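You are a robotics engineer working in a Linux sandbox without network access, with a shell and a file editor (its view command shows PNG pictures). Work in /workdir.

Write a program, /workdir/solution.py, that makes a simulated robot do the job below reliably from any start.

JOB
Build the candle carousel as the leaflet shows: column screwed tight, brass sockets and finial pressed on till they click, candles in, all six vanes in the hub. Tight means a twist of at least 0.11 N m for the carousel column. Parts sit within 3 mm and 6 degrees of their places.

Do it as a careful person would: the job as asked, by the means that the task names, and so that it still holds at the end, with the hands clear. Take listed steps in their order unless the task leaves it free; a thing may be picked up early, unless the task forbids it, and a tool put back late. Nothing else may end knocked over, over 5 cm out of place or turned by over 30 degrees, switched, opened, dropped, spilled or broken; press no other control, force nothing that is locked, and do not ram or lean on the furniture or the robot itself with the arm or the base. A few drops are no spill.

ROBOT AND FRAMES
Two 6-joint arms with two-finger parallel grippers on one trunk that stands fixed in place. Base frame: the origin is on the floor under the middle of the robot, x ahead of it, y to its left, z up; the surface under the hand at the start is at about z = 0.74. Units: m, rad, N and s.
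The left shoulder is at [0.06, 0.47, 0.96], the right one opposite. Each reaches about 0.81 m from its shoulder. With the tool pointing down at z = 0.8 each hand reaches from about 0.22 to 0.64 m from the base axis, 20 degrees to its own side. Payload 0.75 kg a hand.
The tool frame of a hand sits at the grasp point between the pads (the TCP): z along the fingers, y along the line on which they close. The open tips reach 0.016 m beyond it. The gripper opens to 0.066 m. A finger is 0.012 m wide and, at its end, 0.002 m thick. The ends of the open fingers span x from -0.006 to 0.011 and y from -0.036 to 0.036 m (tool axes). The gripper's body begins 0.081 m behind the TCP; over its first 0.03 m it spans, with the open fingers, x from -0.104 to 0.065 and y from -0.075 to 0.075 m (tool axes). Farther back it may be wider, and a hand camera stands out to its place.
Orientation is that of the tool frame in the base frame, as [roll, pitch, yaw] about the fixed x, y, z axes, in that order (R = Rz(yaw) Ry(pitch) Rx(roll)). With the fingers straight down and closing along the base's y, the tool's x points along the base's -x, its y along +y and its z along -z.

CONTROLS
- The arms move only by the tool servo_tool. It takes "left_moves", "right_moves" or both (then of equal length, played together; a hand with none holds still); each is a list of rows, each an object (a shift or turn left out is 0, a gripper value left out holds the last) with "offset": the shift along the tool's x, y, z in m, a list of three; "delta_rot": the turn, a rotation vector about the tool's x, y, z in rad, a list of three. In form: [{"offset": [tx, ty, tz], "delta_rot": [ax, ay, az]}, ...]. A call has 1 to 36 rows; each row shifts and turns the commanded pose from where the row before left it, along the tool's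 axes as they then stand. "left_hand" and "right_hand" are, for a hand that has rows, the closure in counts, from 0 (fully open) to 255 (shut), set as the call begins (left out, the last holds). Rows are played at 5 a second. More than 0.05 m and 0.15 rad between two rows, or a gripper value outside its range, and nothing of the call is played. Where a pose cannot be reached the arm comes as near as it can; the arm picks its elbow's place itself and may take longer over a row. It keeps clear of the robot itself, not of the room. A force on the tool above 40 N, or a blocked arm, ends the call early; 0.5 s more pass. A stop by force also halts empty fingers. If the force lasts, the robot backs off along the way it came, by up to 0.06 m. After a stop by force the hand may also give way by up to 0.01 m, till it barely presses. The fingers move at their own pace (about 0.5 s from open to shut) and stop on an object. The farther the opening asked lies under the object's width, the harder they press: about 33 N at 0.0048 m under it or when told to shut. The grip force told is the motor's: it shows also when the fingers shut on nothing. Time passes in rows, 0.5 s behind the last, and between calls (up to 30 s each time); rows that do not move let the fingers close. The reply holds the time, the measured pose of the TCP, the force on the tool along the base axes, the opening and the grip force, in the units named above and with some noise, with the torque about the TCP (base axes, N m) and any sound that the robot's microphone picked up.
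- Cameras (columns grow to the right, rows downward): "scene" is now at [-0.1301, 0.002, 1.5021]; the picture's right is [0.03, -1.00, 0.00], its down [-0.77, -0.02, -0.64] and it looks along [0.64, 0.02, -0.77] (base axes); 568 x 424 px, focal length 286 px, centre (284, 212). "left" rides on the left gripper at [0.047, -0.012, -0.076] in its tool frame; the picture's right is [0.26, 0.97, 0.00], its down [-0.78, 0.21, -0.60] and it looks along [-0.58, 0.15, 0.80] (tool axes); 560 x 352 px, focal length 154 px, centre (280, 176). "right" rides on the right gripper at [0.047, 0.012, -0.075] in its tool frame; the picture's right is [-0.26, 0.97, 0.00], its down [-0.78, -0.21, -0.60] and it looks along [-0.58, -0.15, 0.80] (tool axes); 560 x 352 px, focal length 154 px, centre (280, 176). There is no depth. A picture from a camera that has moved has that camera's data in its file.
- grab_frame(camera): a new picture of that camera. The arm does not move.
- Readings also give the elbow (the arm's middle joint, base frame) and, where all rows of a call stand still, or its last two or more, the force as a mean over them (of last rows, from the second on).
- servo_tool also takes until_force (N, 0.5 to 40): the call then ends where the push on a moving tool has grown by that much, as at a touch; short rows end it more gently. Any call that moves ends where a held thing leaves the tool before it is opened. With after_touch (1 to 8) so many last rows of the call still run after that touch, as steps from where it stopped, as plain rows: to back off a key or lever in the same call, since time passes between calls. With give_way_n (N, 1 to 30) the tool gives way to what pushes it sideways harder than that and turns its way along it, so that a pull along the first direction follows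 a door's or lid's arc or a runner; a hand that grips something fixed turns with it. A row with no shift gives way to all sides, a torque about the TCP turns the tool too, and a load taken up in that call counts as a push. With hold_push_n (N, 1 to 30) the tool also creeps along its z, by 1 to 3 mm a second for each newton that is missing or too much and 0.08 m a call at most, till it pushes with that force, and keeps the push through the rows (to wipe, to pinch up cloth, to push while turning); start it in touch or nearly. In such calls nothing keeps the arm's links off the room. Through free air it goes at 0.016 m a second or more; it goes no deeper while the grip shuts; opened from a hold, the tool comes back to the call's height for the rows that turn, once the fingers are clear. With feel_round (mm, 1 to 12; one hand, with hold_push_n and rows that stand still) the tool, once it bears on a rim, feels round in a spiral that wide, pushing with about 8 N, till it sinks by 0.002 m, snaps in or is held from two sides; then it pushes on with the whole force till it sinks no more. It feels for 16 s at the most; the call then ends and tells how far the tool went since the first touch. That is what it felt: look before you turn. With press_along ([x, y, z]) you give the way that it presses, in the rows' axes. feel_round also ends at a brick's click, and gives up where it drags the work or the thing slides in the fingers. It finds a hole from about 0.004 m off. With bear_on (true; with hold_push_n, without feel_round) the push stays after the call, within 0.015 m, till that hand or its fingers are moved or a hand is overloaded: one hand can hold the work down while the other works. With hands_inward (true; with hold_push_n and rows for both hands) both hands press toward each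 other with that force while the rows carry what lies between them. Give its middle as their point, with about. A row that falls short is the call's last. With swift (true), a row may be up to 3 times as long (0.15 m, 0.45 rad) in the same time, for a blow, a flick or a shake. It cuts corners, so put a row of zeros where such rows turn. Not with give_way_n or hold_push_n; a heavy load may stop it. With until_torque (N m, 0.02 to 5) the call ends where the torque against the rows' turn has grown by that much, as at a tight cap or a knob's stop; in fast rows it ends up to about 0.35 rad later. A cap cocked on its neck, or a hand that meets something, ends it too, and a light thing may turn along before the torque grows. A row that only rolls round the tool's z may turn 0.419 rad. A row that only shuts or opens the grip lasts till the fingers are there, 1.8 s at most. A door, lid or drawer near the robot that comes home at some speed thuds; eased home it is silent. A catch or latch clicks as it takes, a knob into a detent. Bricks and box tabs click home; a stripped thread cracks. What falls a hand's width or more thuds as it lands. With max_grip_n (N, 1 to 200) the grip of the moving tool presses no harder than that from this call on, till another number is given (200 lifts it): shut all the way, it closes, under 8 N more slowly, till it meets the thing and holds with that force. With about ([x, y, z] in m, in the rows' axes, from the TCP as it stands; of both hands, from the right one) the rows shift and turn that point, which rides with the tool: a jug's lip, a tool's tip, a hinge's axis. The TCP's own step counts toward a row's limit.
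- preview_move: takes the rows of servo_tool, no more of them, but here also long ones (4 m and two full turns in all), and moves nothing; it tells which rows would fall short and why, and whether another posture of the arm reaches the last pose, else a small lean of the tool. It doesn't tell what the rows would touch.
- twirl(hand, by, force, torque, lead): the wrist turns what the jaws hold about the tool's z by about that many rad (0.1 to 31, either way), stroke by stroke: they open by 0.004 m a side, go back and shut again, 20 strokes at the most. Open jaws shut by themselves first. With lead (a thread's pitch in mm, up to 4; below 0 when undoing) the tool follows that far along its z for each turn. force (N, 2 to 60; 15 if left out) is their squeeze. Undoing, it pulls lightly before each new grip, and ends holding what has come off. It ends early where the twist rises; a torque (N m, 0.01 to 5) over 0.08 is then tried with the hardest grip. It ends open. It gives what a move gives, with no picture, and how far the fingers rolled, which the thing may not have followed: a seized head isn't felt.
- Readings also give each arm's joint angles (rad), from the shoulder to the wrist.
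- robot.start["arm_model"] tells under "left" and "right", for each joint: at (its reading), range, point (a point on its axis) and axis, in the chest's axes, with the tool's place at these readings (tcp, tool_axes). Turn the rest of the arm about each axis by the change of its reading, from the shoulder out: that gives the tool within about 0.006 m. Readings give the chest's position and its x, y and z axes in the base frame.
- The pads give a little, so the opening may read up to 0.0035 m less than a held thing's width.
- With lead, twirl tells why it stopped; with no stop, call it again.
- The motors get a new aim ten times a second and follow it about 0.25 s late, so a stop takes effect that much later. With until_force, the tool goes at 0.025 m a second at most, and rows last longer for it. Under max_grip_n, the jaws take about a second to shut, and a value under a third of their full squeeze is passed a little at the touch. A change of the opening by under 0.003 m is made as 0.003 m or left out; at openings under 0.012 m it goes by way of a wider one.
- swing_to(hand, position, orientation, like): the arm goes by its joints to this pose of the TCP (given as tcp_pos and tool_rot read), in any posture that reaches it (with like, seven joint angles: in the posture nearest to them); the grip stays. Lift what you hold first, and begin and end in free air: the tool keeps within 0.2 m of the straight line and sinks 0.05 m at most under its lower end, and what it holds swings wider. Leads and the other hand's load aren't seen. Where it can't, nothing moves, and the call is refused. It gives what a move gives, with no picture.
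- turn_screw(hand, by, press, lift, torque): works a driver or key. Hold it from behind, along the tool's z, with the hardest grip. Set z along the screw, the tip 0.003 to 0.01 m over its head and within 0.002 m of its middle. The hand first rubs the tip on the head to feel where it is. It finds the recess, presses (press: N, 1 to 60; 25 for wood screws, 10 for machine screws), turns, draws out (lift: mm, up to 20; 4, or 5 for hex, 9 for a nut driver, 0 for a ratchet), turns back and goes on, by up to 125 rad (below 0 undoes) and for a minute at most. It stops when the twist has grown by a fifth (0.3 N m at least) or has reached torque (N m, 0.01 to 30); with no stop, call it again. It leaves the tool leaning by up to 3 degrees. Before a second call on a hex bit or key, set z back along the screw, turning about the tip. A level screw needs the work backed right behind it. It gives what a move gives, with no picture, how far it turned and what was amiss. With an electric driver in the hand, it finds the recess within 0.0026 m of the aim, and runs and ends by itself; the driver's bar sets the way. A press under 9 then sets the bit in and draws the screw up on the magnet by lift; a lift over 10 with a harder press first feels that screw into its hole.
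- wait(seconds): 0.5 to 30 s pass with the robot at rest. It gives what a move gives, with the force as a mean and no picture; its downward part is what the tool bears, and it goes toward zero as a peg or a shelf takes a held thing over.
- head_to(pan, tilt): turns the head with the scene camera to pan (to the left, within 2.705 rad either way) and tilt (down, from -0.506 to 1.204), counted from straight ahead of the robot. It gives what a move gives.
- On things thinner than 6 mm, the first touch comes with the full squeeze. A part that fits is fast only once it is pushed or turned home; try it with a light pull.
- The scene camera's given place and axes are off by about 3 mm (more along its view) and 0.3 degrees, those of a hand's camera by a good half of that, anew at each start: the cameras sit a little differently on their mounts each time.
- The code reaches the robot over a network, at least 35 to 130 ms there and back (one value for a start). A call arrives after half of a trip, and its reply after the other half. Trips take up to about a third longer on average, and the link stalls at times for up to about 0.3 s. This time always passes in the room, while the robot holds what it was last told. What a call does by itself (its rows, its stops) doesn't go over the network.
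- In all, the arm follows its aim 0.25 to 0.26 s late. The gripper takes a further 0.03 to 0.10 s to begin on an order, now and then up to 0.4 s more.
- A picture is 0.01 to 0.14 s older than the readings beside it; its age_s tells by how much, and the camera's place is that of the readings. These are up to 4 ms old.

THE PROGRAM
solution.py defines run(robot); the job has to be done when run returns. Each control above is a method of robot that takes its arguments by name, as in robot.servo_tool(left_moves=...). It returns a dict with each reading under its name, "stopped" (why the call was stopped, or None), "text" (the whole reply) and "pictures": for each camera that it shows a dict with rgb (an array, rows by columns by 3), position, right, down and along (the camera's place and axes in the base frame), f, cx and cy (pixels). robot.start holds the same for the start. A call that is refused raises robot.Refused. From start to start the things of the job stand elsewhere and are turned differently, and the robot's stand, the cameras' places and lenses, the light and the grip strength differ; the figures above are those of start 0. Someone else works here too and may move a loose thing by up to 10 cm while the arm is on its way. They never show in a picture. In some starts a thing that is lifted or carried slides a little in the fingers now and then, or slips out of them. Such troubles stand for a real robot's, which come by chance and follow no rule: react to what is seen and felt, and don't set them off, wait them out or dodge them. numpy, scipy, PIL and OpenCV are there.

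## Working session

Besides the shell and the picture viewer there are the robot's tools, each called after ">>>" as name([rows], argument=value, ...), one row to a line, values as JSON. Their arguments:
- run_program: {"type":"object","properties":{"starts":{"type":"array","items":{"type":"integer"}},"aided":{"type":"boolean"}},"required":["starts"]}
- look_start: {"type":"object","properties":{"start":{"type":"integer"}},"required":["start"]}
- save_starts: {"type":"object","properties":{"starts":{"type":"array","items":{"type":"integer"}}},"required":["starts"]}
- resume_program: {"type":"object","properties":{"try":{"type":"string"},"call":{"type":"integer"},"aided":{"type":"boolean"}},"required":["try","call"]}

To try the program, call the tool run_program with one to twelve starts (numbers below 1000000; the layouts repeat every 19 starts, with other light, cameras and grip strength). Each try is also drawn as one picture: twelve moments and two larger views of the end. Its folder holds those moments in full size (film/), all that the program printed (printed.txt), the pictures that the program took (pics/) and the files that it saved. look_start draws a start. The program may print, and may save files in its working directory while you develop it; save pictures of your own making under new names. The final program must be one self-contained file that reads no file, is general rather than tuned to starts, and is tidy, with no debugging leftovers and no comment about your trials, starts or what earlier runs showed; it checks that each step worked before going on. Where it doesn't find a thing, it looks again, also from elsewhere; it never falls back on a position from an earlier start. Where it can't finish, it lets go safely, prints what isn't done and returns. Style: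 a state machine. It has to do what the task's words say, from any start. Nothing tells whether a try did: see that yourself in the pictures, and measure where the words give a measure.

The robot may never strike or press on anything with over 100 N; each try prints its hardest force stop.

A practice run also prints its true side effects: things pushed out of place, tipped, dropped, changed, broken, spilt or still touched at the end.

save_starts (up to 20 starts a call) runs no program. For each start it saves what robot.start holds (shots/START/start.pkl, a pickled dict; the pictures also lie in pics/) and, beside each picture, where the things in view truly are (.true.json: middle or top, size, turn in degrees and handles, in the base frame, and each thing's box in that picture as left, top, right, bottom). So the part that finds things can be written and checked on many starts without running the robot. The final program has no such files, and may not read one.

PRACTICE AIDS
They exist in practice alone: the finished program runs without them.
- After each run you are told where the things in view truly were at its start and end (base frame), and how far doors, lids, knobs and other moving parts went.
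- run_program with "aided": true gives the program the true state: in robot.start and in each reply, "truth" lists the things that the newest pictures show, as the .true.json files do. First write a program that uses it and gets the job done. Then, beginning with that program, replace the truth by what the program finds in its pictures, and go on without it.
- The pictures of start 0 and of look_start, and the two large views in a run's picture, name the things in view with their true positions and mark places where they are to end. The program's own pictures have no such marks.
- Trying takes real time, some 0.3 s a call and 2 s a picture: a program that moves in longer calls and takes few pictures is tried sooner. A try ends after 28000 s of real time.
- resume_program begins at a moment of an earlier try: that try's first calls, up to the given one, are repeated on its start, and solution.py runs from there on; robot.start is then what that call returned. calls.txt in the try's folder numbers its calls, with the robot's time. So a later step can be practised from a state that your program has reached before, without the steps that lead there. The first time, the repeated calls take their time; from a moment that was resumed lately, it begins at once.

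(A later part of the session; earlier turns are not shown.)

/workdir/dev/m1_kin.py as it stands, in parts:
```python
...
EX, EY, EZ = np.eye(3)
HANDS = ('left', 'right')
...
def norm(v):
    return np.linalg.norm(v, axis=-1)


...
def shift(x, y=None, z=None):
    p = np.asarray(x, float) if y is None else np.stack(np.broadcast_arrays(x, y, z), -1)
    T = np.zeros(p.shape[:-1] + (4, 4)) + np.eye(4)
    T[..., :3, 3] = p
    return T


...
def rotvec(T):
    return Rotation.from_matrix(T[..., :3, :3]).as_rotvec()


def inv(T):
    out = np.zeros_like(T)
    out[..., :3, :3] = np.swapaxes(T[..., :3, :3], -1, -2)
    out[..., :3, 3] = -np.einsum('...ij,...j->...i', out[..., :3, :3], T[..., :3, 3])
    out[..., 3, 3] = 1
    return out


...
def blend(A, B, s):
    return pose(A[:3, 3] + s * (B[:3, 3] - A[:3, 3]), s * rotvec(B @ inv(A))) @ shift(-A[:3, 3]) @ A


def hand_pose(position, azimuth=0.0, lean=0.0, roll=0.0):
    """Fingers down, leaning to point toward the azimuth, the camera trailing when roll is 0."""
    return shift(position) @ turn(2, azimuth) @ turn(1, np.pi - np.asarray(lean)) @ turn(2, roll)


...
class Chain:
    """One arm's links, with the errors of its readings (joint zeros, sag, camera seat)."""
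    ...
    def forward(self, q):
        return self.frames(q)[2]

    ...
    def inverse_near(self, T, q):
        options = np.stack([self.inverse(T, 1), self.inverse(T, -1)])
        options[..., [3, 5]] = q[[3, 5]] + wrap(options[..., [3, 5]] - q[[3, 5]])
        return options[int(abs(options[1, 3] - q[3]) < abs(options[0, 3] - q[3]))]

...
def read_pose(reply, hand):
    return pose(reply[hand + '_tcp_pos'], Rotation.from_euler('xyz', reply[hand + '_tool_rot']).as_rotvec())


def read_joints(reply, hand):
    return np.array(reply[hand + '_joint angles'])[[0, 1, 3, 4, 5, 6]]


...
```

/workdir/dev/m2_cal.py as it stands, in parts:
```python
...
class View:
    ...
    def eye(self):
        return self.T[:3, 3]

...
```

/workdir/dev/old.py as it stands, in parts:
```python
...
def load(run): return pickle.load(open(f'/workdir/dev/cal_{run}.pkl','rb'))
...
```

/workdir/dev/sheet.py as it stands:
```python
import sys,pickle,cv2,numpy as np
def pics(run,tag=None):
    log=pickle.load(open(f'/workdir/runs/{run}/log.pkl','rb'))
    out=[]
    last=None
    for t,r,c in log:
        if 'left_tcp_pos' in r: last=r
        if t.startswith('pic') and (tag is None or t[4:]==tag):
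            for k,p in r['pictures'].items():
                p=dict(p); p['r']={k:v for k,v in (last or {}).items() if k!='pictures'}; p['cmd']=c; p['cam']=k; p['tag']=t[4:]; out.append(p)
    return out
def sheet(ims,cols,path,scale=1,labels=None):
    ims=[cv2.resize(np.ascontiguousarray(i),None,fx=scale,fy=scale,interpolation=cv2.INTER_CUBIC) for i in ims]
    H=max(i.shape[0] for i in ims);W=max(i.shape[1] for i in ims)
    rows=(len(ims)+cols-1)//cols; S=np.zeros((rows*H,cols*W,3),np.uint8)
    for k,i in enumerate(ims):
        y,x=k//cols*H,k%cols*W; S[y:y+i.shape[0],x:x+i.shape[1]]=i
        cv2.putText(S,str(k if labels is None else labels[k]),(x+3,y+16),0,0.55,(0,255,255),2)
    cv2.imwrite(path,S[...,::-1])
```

View /workdir/v/a.png

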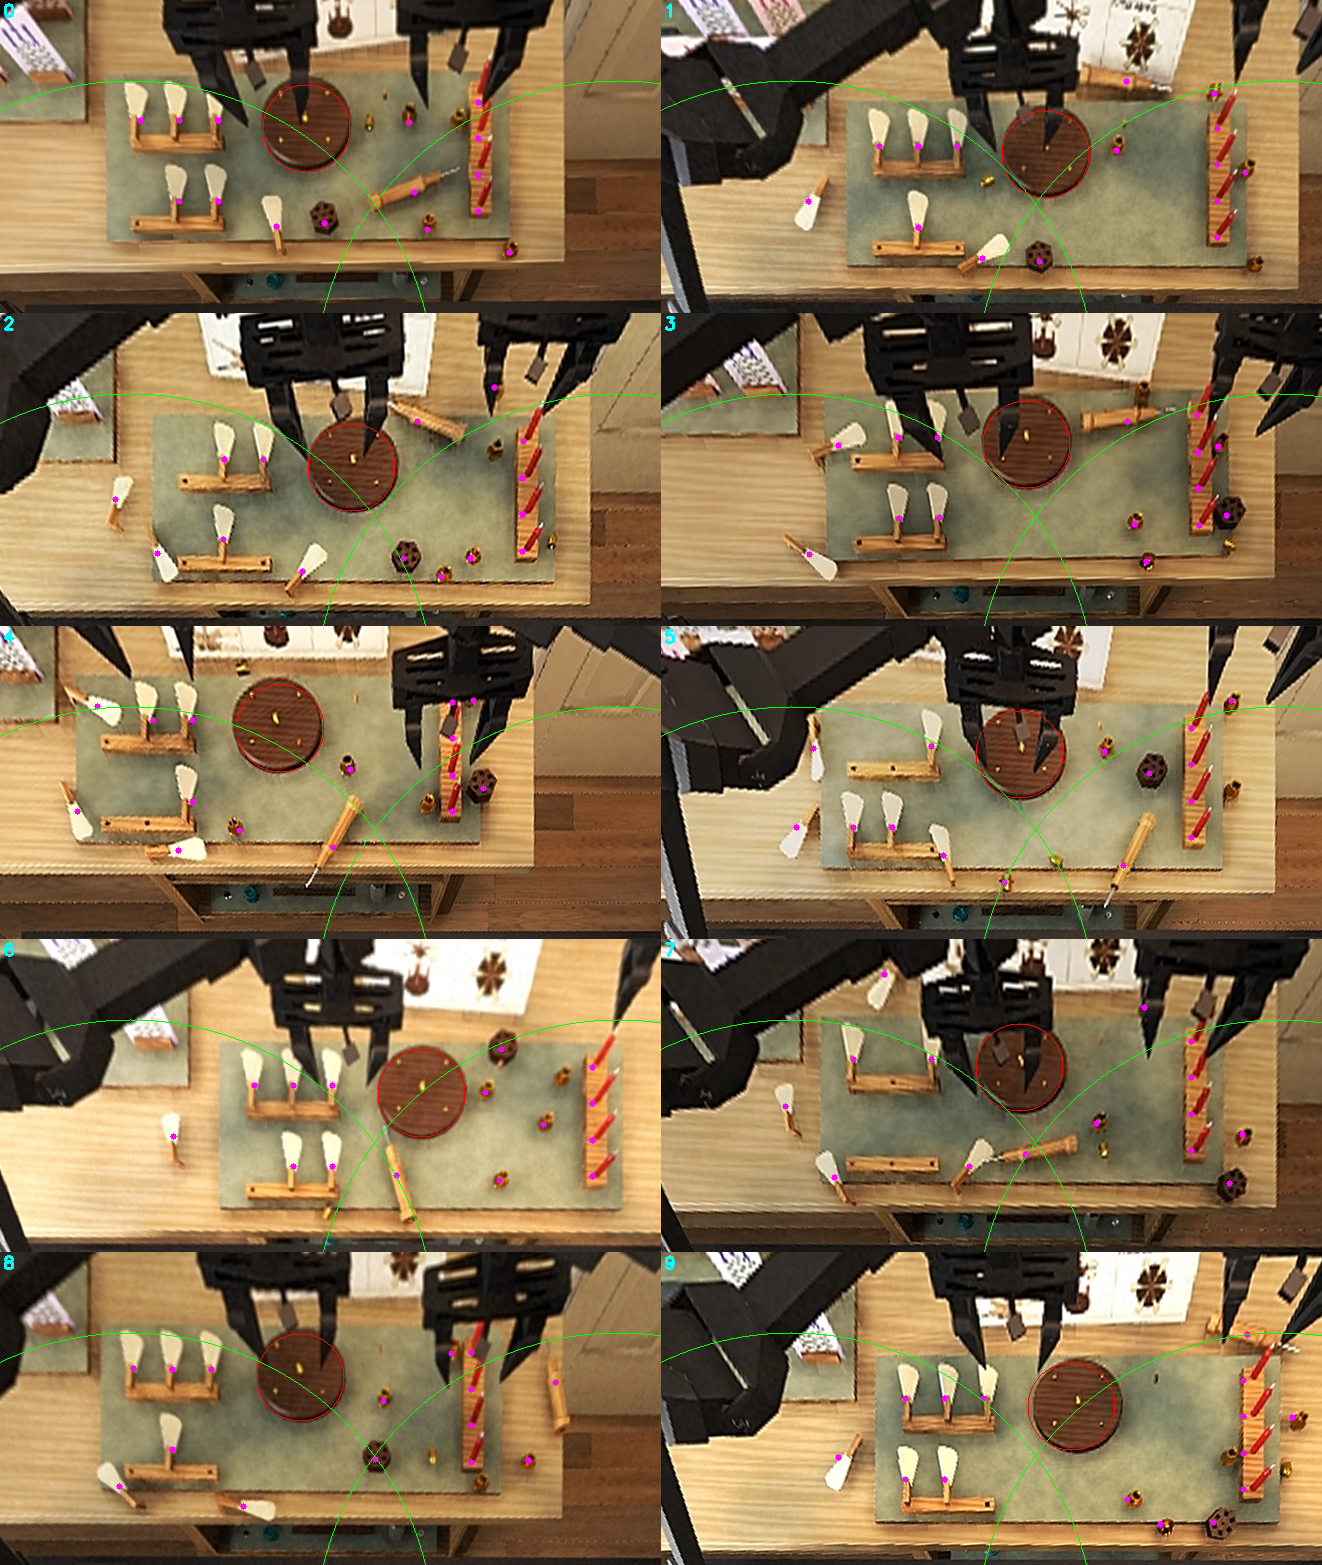

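View /workdir/v/b.png

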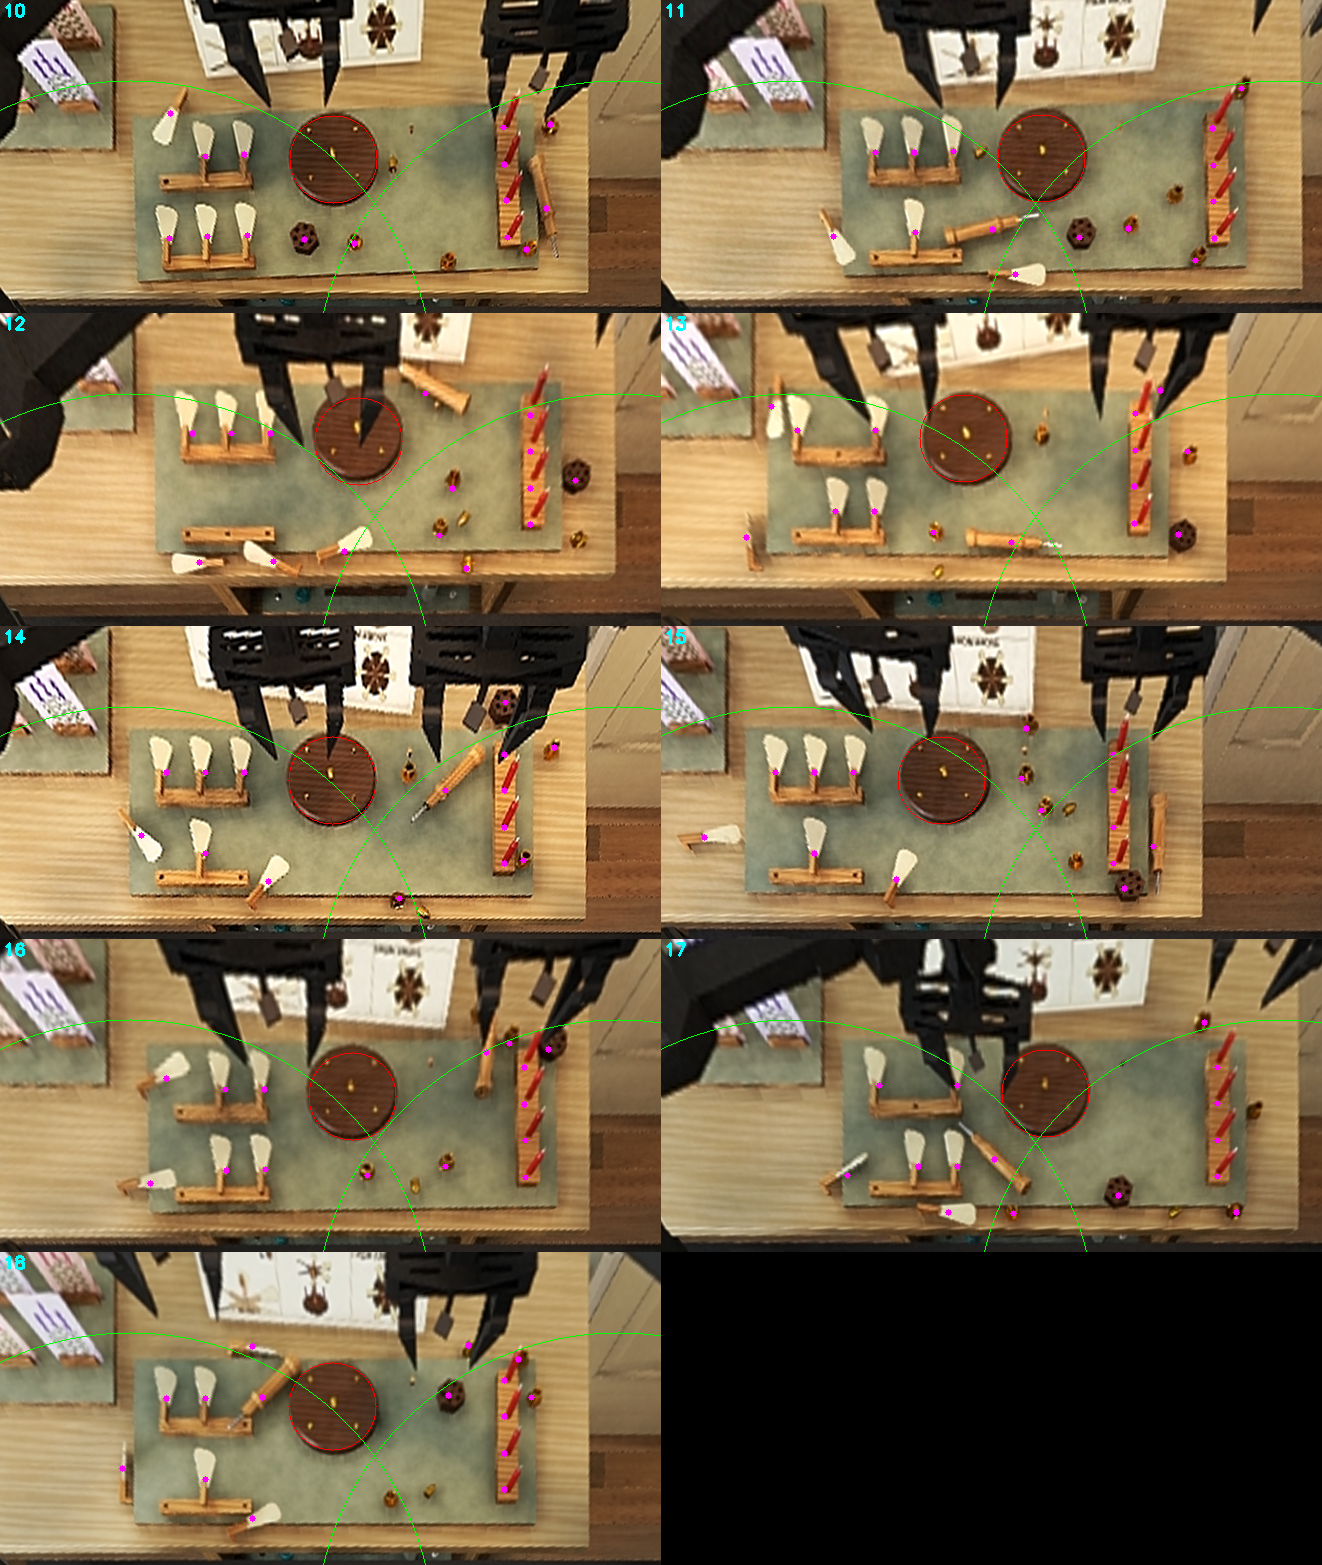

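```bash
cd /workdir/dev; cat t_fric.py | head -40; cat > t_K.py <<'E'
from old import *
for run in ('005_start1','005_start14','007_start12'):
    log=pickle.load(open(f'/workdir/runs/{run}/log.pkl','rb'))
    start=pickle.load(open(f"/workdir/shots/{int(run.split('start')[1])%19}/start.pkl",'rb'))
    for h in HANDS:
        ch=Chain(h,start); A=[];B=[]
        for tag,r,cmd in log:
            if tag!='go': continue
            q=read_joints(r,h); Tc=np.eye(4); Tc[:3,3],Tc[:3,:3]=cmd[h]; qc=ch.inverse_near(Tc,q)
            if np.isnan(qc).any() or abs(qc-q).max()>0.06: continue
            T=ch.forward(q); Tn=ch.forward(q+1e-5*np.eye(6)); J=np.c_[(Tn[:,:3,3]-T[:3,3]),rotvec(Tn@inv(T))]/1e-5
            w=np.r_[r.get(h+'_mean force',r[h+'_ft_force']),r[h+'_wrist_torque']]
            A.append(qc-q);B.append(J@w)
        A=np.array(A);B=np.array(B)
        if len(A)<10: continue
        print(run,h,len(A))
        for j in range(6):
            c=np.polyfit(A[:,j],B[:,j],1); print('  j',j,'K %.1f off %.2f'%tuple(c),'res %.2f'%np.std(B[:,j]-np.polyval(c,A[:,j])),'dq pct',np.percentile(A[:,j],[5,25,50,75,95]).round(4),'tau',np.percentile(B[:,j],[5,25,50,75,95]).round(2))
print(r['text'])
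E
python t_K.py
```

```text
from base import *
import sys
from PIL import Image, ImageDraw
im=Image.new('RGB',(1800,1200),'white'); dr=ImageDraw.Draw(im)
for row,(run,h) in enumerate([(r,h) for r in ('005_start1','005_start14') for h in SH]):
    log=pickle.load(open(f'../runs/{run}/log.pkl','rb')); prev=None; D=[]
    for t,r,c in log:
        if t!='go': continue
        qc=ik(h,*c[h]); q=ik(h,*pose_of(r,h))
        if prev is not None and abs(qc-prev).max()>1e-6:
            u=Rz(SG[h]*q[0])[:,0]; p,R=fk(h,q)
            D.append(np.r_[qc-prev,q-qc,(p-SH[h])@u,np.sin(q[1]+q[2]),q])
        prev=qc
    D=np.array(D)
    for j in range(6):
        x0,y0=j*300+150,row*300+150; dr.line([x0-140,y0,x0+140,y0],fill='gray'); dr.line([x0,y0-140,x0,y0+140],fill='gray')
        for k in range(-3,4): dr.line([x0-4,y0+k*40,x0+4,y0+k*40],fill='gray')
        for d in D:
            x=x0+np.tanh(d[j]*3)*140;y=y0-d[6+j]*4000; g=int(np.clip((d[12]-0.25)/0.45,0,1)*255); dr.ellipse([x-3,y-3,x+3,y+3],fill=(g,0,255-g))
im.save('../v/a.png')
005_start1 left 94
  j 0 K 3.7 off 0.02 res 0.17 dq pct [-0.0028  0.0017  0.0089  0.0139  0.0139] tau [-0.18 -0.03  0.08  0.12  0.32]
  j 1 K 3.3 off 0.16 res 0.37 dq pct [-0.0211 -0.0031 -0.0031 -0.001   0.0178] tau [-0.11 -0.04  0.03  0.29  0.99]
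  j 2 K -48.1 off -0.50 res 1.27 dq pct [-0.0103 -0.0048 -0.0048  0.0039  0.0105] tau [-1.61 -1.16 -1.05 -0.6   2.16]
  j 3 K -7.4 off -0.05 res 0.09 dq pct [-0.023  -0.023  -0.021  -0.01   -0.0011] tau [-0.1  -0.01  0.11  0.15  0.21]
  j 4 K -35.3 off -0.32 res 0.85 dq pct [-0.0155 -0.0062  0.0065  0.0065  0.0065] tau [-1.02 -0.83 -0.78 -0.06  1.57]
  j 5 K 0.3 off 0.00 res 0.02 dq pct [-0.0011  0.0066  0.0109  0.0109  0.0153] tau [-0.04 -0.01  0.01  0.02  0.04]
005_start1 right 94
  j 0 K -11.2 off 0.03 res 0.14 dq pct [-0.0035 -0.0011 -0.0011  0.0013  0.0066] tau [-0.28 -0.04  0.06  0.09  0.27]
  j 1 K 9.9 off 0.24 res 0.40 dq pct [-0.0329 -0.0121 -0.0121 -0.0066  0.0079] tau [-0.3  -0.07 -0.03  0.32  0.96]
  j 2 K -162.2 off 0.54 res 0.76 dq pct [-0.0094  0.0007  0.0122  0.0122  0.0144] tau [-2.04 -1.49 -1.38  0.49  2.33]
  j 3 K -2.3 off 0.03 res 0.07 dq pct [-0.0092 -0.009  -0.009  -0.0033  0.0042] tau [-0.08  0.01  0.05  0.09  0.17]
  j 4 K 66.4 off 0.17 res 0.84 dq pct [-0.0132 -0.0075 -0.0075 -0.0063  0.0025] tau [-1.44 -0.64 -0.57 -0.21  1.53]
  j 5 K -0.7 off 0.00 res 0.02 dq pct [-0.006  -0.0011 -0.0011  0.0043  0.0106] tau [-0.04 -0.01  0.    0.02  0.04]
005_start14 left 94
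  j 0 K 2.0 off 0.03 res 0.15 dq pct [-0.0051  0.0019  0.0142  0.0154  0.0154] tau [-0.22 -0.01  0.07  0.11  0.22]
  j 1 K 3.4 off 0.35 res 0.38 dq pct [-0.0177 -0.0011 -0.0011  0.0031  0.0175] tau [-0.47  0.25  0.46  0.52  0.83]
  j 2 K -121.3 off -0.65 res 0.80 dq pct [-0.0149 -0.0121 -0.0121 -0.0027  0.0078] tau [-1.8   0.27  0.49  0.72  2.04]
  j 3 K -1.8 off 0.01 res 0.09 dq pct [-0.0197 -0.017  -0.017  -0.0092 -0.002 ] tau [-0.12 -0.01  0.05  0.1   0.16]
  j 4 K 26.2 off -0.23 res 0.69 dq pct [-0.008   0.0012  0.0038  0.0038  0.009 ] tau [-1.13 -0.44 -0.37 -0.16  1.13]
  j 5 K -0.6 off 0.01 res 0.02 dq pct [-0.0013  0.0058  0.0134  0.0134  0.0152] tau [-0.04 -0.    0.01  0.03  0.04]
005_start14 right 94
  j 0 K 4.3 off -0.01 res 0.18 dq pct [-0.0018  0.0028  0.0094  0.0094  0.0094] tau [-0.32 -0.05  0.05  0.1   0.26]
  j 1 K 13.3 off 0.21 res 0.47 dq pct [-0.0304 -0.01   -0.01    0.0045  0.0152] tau [-0.45 -0.11 -0.06  0.32  1.18]
  j 2 K -108.8 off -1.12 res 1.43 dq pct [-0.0178 -0.0052 -0.0046 -0.0024  0.0083] tau [-2.21 -1.61 -1.5  -0.07  2.54]
  j 3 K -3.4 off 0.00 res 0.07 dq pct [-0.0175 -0.014  -0.014  -0.0081  0.0004] tau [-0.08 -0.    0.05  0.09  0.15]
  j 4 K -32.4 off -0.16 res 1.06 dq pct [-0.0038  0.0043  0.0106  0.0108  0.0121] tau [-1.64 -0.94 -0.88 -0.02  1.72]
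  j 5 K -1.1 off 0.02 res 0.03 dq pct [-0.0009  0.0046  0.0094  0.0094  0.0187] tau [-0.04 -0.01  0.01  0.03  0.05]
007_start12 left 99
  j 0 K 0.6 off 0.06 res 0.20 dq pct [-0.0012  0.0034  0.0095  0.0263  0.0263] tau [-0.32 -0.02  0.08  0.12  0.38]
  j 1 K 3.9 off 0.13 res 0.37 dq pct [-0.0259 -0.0187 -0.0158  0.0033  0.0144] tau [-0.55 -0.09 -0.02  0.29  0.65]
  j 2 K -168.8 off -0.90 res 1.02 dq pct [-0.013  -0.0028 -0.0007  0.0016  0.0099] tau [-1.79 -1.58 -1.5  -0.29  2.01]
  j 3 K -2.9 off -0.01 res 0.12 dq pct [-0.0245 -0.019  -0.017  -0.0104 -0.002 ] tau [-0.2  -0.03  0.05  0.12  0.21]
  j 4 K -25.9 off -0.24 res 0.89 dq pct [-0.0048  0.0037  0.012   0.014   0.014 ] tau [-1.12 -1.06 -0.98  0.02  1.28]
  j 5 K -0.5 off 0.01 res 0.03 dq pct [-0.0003  0.0119  0.0297  0.0323  0.0323] tau [-0.06 -0.01  0.01  0.02  0.04]
007_start12 right 99
  j 0 K 2.5 off 0.02 res 0.18 dq pct [-0.0037 -0.0007 -0.0007  0.0032  0.0047] tau [-0.34 -0.03  0.05  0.1   0.22]
  j 1 K 2.8 off 0.05 res 0.40 dq pct [-0.0254 -0.0048 -0.0008 -0.0008  0.0097] tau [-0.45 -0.15 -0.06  0.08  0.68]
  j 2 K -144.0 off -0.48 res 1.10 dq pct [-0.0072 -0.0007  0.0013  0.0013  0.0141] tau [-1.93 -1.53 -1.27 -1.02  2.15]
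  j 3 K 2.4 off 0.02 res 0.11 dq pct [-0.003  -0.002  -0.002   0.009   0.0148] tau [-0.14 -0.04  0.01  0.07  0.25]
  j 4 K -52.4 off -0.32 res 0.78 dq pct [-0.0082 -0.0011  0.007   0.007   0.009 ] tau [-1.3  -0.99 -0.86 -0.61  1.2 ]
  j 5 K -0.7 off -0.00 res 0.03 dq pct [-0.0133 -0.003  -0.0007 -0.0007  0.0034] tau [-0.04 -0.02 -0.    0.02  0.04]
taken
```

```bash
cd /workdir/dev; cat > e6.py <<'E'
import pickle
np.set_printoptions(suppress=True, precision=4, linewidth=170)
def run(robot):
    h='right'; ch=Chain(h,robot.start); log=[]
    S={'cmd':read_pose(robot.start,h),'r':robot.start}
    def extra(r): return [l for l in r['text'].split('\n') if not l.startswith(('left','right','chest','head','t:'))]
    def note(tag,r,goal=None):
        S['r']=r; T=read_pose(r,h); q=read_joints(r,h); qc=ch.inverse_near(S['cmd'],q); log.append((tag,r,S['cmd'].copy(),goal))
        G=S['cmd'] if goal is None else goal
        print(f"{tag:8s} t {r['t']:.1f}",'pos',T[:3,3],'err',np.round((T[:3,3]-G[:3,3])*1000,1),np.round(np.degrees(rotvec(T@inv(G))),1),'dq',np.round((qc-q)*1000),'F',r.get(h+'_mean force',r[h+'_ft_force']),extra(r))
        return r
    def rows(path):
        out=[]
        for T in path:
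            D=inv(S['cmd'])@T; out.append({'offset':D[:3,3].tolist(),'delta_rot':rotvec(D).tolist()}); S['cmd']=T
        return out
    def line(T,step=0.02,still=2,tag='line',goal=None,**k):
        A=S['cmd']; n=int(max(1,np.ceil(norm(T[:3,3]-A[:3,3])/step),np.ceil(norm(rotvec(T@inv(A)))/0.12)))
        return note(tag,robot.servo_tool(**{h+'_moves':rows([blend(A,T,(i+1)/n) for i in range(n)]+[T]*still)},**k),goal)
    def swing(T,tag='swing'):
        S['cmd']=T
        return note(tag,robot.swing_to(hand=h,position=T[:3,3].tolist(),orientation=Rotation.from_matrix(T[:3,:3]).as_euler('xyz').tolist()))
    A=hand_pose([0.45,-0.1,0.86],0.75,0.4)
    swing(A); line(A); swing(A); swing(shift(0,0,0.03)@A); line(S['cmd']); swing(A); line(A); swing(shift(0.005,0,0)@A); swing(shift(0.005,0.005,0)@A)
    print(robot.preview_move(right_moves=[{'offset':[0,0,0.01]}])['text'])
    print(robot.preview_move(right_moves=[{'offset':[0,0,0.5]}])['text'])
    rng=np.random.default_rng(0)
    for k in range(6):
        G=hand_pose(np.array([0.47,-0.1,0.83])+rng.uniform(-0.03,0.03,3),0.75+rng.uniform(-.2,.2),rng.uniform(0,0.6),rng.uniform(-1,1))
        line(shift(0,0,0.05)@G,0.03,0); line(G,0.015,goal=G)
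        for it in range(5):
            q=read_joints(S['r'],h); qg=ch.inverse_near(G,q); qc=ch.inverse_near(S['cmd'],q); q=ch.inverse_near(read_pose(S['r'],h),q)
            line(ch.forward(qc+qg-q),tag='fix',goal=G)
    for lean in (0.0,0.6):
        G=hand_pose([0.42,-0.1,0.79],0.8,lean); swing(shift(0,0,0.06)@G); line(G,right_hand=255)
        for i in range(22):
            r=line(shift(0,0,-0.004)@S['cmd'],tag='press')
            if r[h+'_mean force'][2]>27 or r['stopped']: break
        line(shift(0,0,0.02)@G)
        line(G)
        note('until',robot.servo_tool(right_moves=rows([shift(0,0,-0.005*i)@G for i in range(1,14)]),until_force=5))
        S['cmd']=read_pose(S['r'],h); line(S['cmd']); line(shift(0,0,0.04)@S['cmd']); swing(G)
        d=(G[:3,:3].T@-EZ).tolist()
        note('hold',robot.servo_tool(right_moves=[{'offset':[0,0,0]}]*30,hold_push_n=20,press_along=d))
        S['cmd']=read_pose(S['r'],h); line(S['cmd']); line(shift(0,0,0.04)@S['cmd']); swing(G)
    pickle.dump(log,open('log.pkl','wb'))
E
cat m1_kin.py e6.py > ../solution.py
```

```text
(no output)
```

>>> run_program(starts=[9])

```text
start 9: the program ran to its end; ended at 138 s after 93 calls; force stops 0; side effects: none; picture: runs/009_start9/film.png
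truly, at the start (base frame, m): carousel foot middle [0.503, -0.07, 0.766], turned -90.0 degrees; chime candle middle [0.343, -0.4, 0.79], turned -90.0 degrees; chime candle middle [0.413, -0.4, 0.79], turned -90.0 degrees; chime candle middle [0.483, -0.4, 0.79], turned -90.0 degrees; chime candle middle [0.553, -0.4, 0.79], turned -90.0 degrees; fan hub middle [0.28, -0.343, 0.759], turned -72.0 degrees; fan vane middle [0.363, 0.25, 0.764], turned 0.0 degrees; fan vane middle [0.363, 0.175, 0.764], turned 0.0 degrees; fan vane middle [0.404, 0.379, 0.746], turned 143.0 degrees; fan vane middle [0.518, 0.25, 0.764], turned 0.0 degrees; fan vane middle [0.518, 0.175, 0.764], turned 0.0 degrees; fan vane middle [0.518, 0.1, 0.764], turned 0.0 degrees; carousel column middle [0.642, -0.408, 0.754], turned -36.0 degrees; candle socket middle [0.276, -0.24, 0.754], turned 92.0 degrees; candle socket middle [0.324, -0.178, 0.763], turned 37.0 degrees; candle socket middle [0.481, -0.495, 0.753], turned 152.0 degrees
truly, at the end (base frame, m): carousel foot middle [0.514, -0.065, 0.766], turned -93.0 degrees; chime candle middle [0.344, -0.399, 0.79], turned -90.0 degrees; chime candle middle [0.414, -0.399, 0.79], turned -90.0 degrees; chime candle middle [0.484, -0.399, 0.79], turned -90.0 degrees; chime candle middle [0.554, -0.399, 0.79], turned -90.0 degrees; fan hub middle [0.28, -0.343, 0.758], turned -72.0 degrees; fan vane middle [0.363, 0.251, 0.764], turned 0.0 degrees; fan vane middle [0.363, 0.176, 0.764], turned 0.0 degrees; fan vane middle [0.404, 0.379, 0.746], turned 143.0 degrees; fan vane middle [0.518, 0.251, 0.764], turned 0.0 degrees; fan vane middle [0.518, 0.176, 0.764], turned 0.0 degrees; fan vane middle [0.518, 0.101, 0.764], turned 0.0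 degrees; carousel column middle [0.642, -0.408, 0.754], turned -36.0 degrees; candle socket middle [0.276, -0.24, 0.754], turned 93.0 degrees; candle socket middle [0.325, -0.177, 0.763], turned 37.0 degrees; candle socket middle [0.481, -0.495, 0.753], turned 152.0 degrees
.24, 4.03] []
press    t 112.3 pos [ 0.4187 -0.1005  0.7787] err [-1.3 -0.5  0.7] [-0.2  0.3  0.2] dq [ -0.   3.  -0. -36.  -8.  40.] F [-3.93, -2.91, 8.7] []
press    t 113.5 pos [ 0.4193 -0.0997  0.7787] err [-0.7  0.3  4.7] [0.1 0.  0.2] dq [ -0.  11.  -1. -39. -10.  43.] F [-5.52, -5.17, 12.49] []
press    t 114.8 pos [ 0.42   -0.0987  0.7782] err [0.  1.3 8.2] [ 0.4 -0.3  0.2] dq [ -0.  18.  -2. -47.  -9.  49.] F [-8.12, -7.4, 17.01] []
press    t 116.0 pos [ 0.4211 -0.0976  0.778 ] err [ 1.1  2.4 12. ] [ 0.8 -0.7  0.2] dq [ -0.  27.  -3. -52.  -6.  55.] F [-9.6, -8.86, 20.22] []
press    t 117.3 pos [ 0.4214 -0.0967  0.7777] err [ 1.4  3.3 15.7] [ 1.  -1.   0.4] dq [ -0.  34.  -4. -63.  -5.  69.] F [-11.59, -10.45, 23.62] []
press    t 118.5 pos [ 0.4221 -0.0956  0.7777] err [ 2.1  4.4 19.7] [ 1.3 -1.3  0.3] dq [ -0.  43.  -6. -77.  -5.  80.] F [-15.09, -13.21, 28.01] []
line     t 120.1 pos [ 0.4146 -0.1052  0.7871] err [ -5.4  -5.2 -22.9] [-1.9  1.8  0.4] dq [  1. -46.   0. -27.   0.  33.] F [1.46, 1.56, -3.33] []
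line     t 121.6 pos [ 0.4184 -0.1011  0.7869] err [-1.6 -1.1 -3.1] [-0.4  0.5  0.3] dq [  1.  -5.   1. -34.  -8.  40.] F [0.3, 1.06, 2.02] []
until    t 123.3 pos [ 0.4185 -0.1021  0.7702] err [-1.5 -2.1 45.2] [-0.7  0.6  0.1] dq [   1.  126.  -23.  -70. -118.   74.] F [1.6, 2.4, 0.9] ["stopped in row 5 (right hand): the force on the tool changed by as much as was asked; the commanded pose now lies on the row's line, as far along as the tool got"]
line     t 124.6 pos [ 0.4185 -0.1021  0.7702] err [0. 0. 0.] [0. 0. 0.] dq [ -1.  -1.   0. -25.   1.  26.] F [1.88, 2.83, 0.41] []
line     t 126.2 pos [ 0.4148 -0.1064  0.7991] err [ -3.7  -4.3 -11.1] [-0.8  1.1 -0.3] dq [ -1. -18.  -8.  -3.   1.  -3.] F [2.75, 2.27, -3.35] []
swing    t 127.2 pos [ 0.4175 -0.1033  0.7861] err [-2.5 -3.3 -3.9] [-0.5  0.7 -0.1] dq [  1.  -4.  -6. -13.  -7.  12.] F [-1.9, -1.7, 2.3] []
hold     t 133.8 pos [ 0.4241 -0.096   0.7697] err [  4.1   4.  -20.3] [ 1.5 -1.2 -0.1] dq [ -0. -63.   7. -39.  89.  37.] F [-7.75, -7.6, 19.02] []
line     t 135.1 pos [ 0.4241 -0.0959  0.7697] err [0.  0.1 0. ] [0. 0. 0.] dq [  -1.   -2.    1.  143.    2. -143.] F [-7.23, -6.89, 21.45] []
line     t 136.7 pos [ 0.4167 -0.1042  0.7722] err [ -7.4  -8.2 -37.5] [-3.   2.8 -0.2] dq [ -0. -76.   5.  14.   0. -15.] F [3.67, 2.87, -3.45] []
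swing    t 137.6 pos [ 0.4162 -0.1047  0.7717] err [ -3.8  -4.7 -18.3] [-1.4  1.6 -0.3] dq [  1. -38.   5.  -6.  -7.   3.] F [4.1, 3.3, -2.2] []
```

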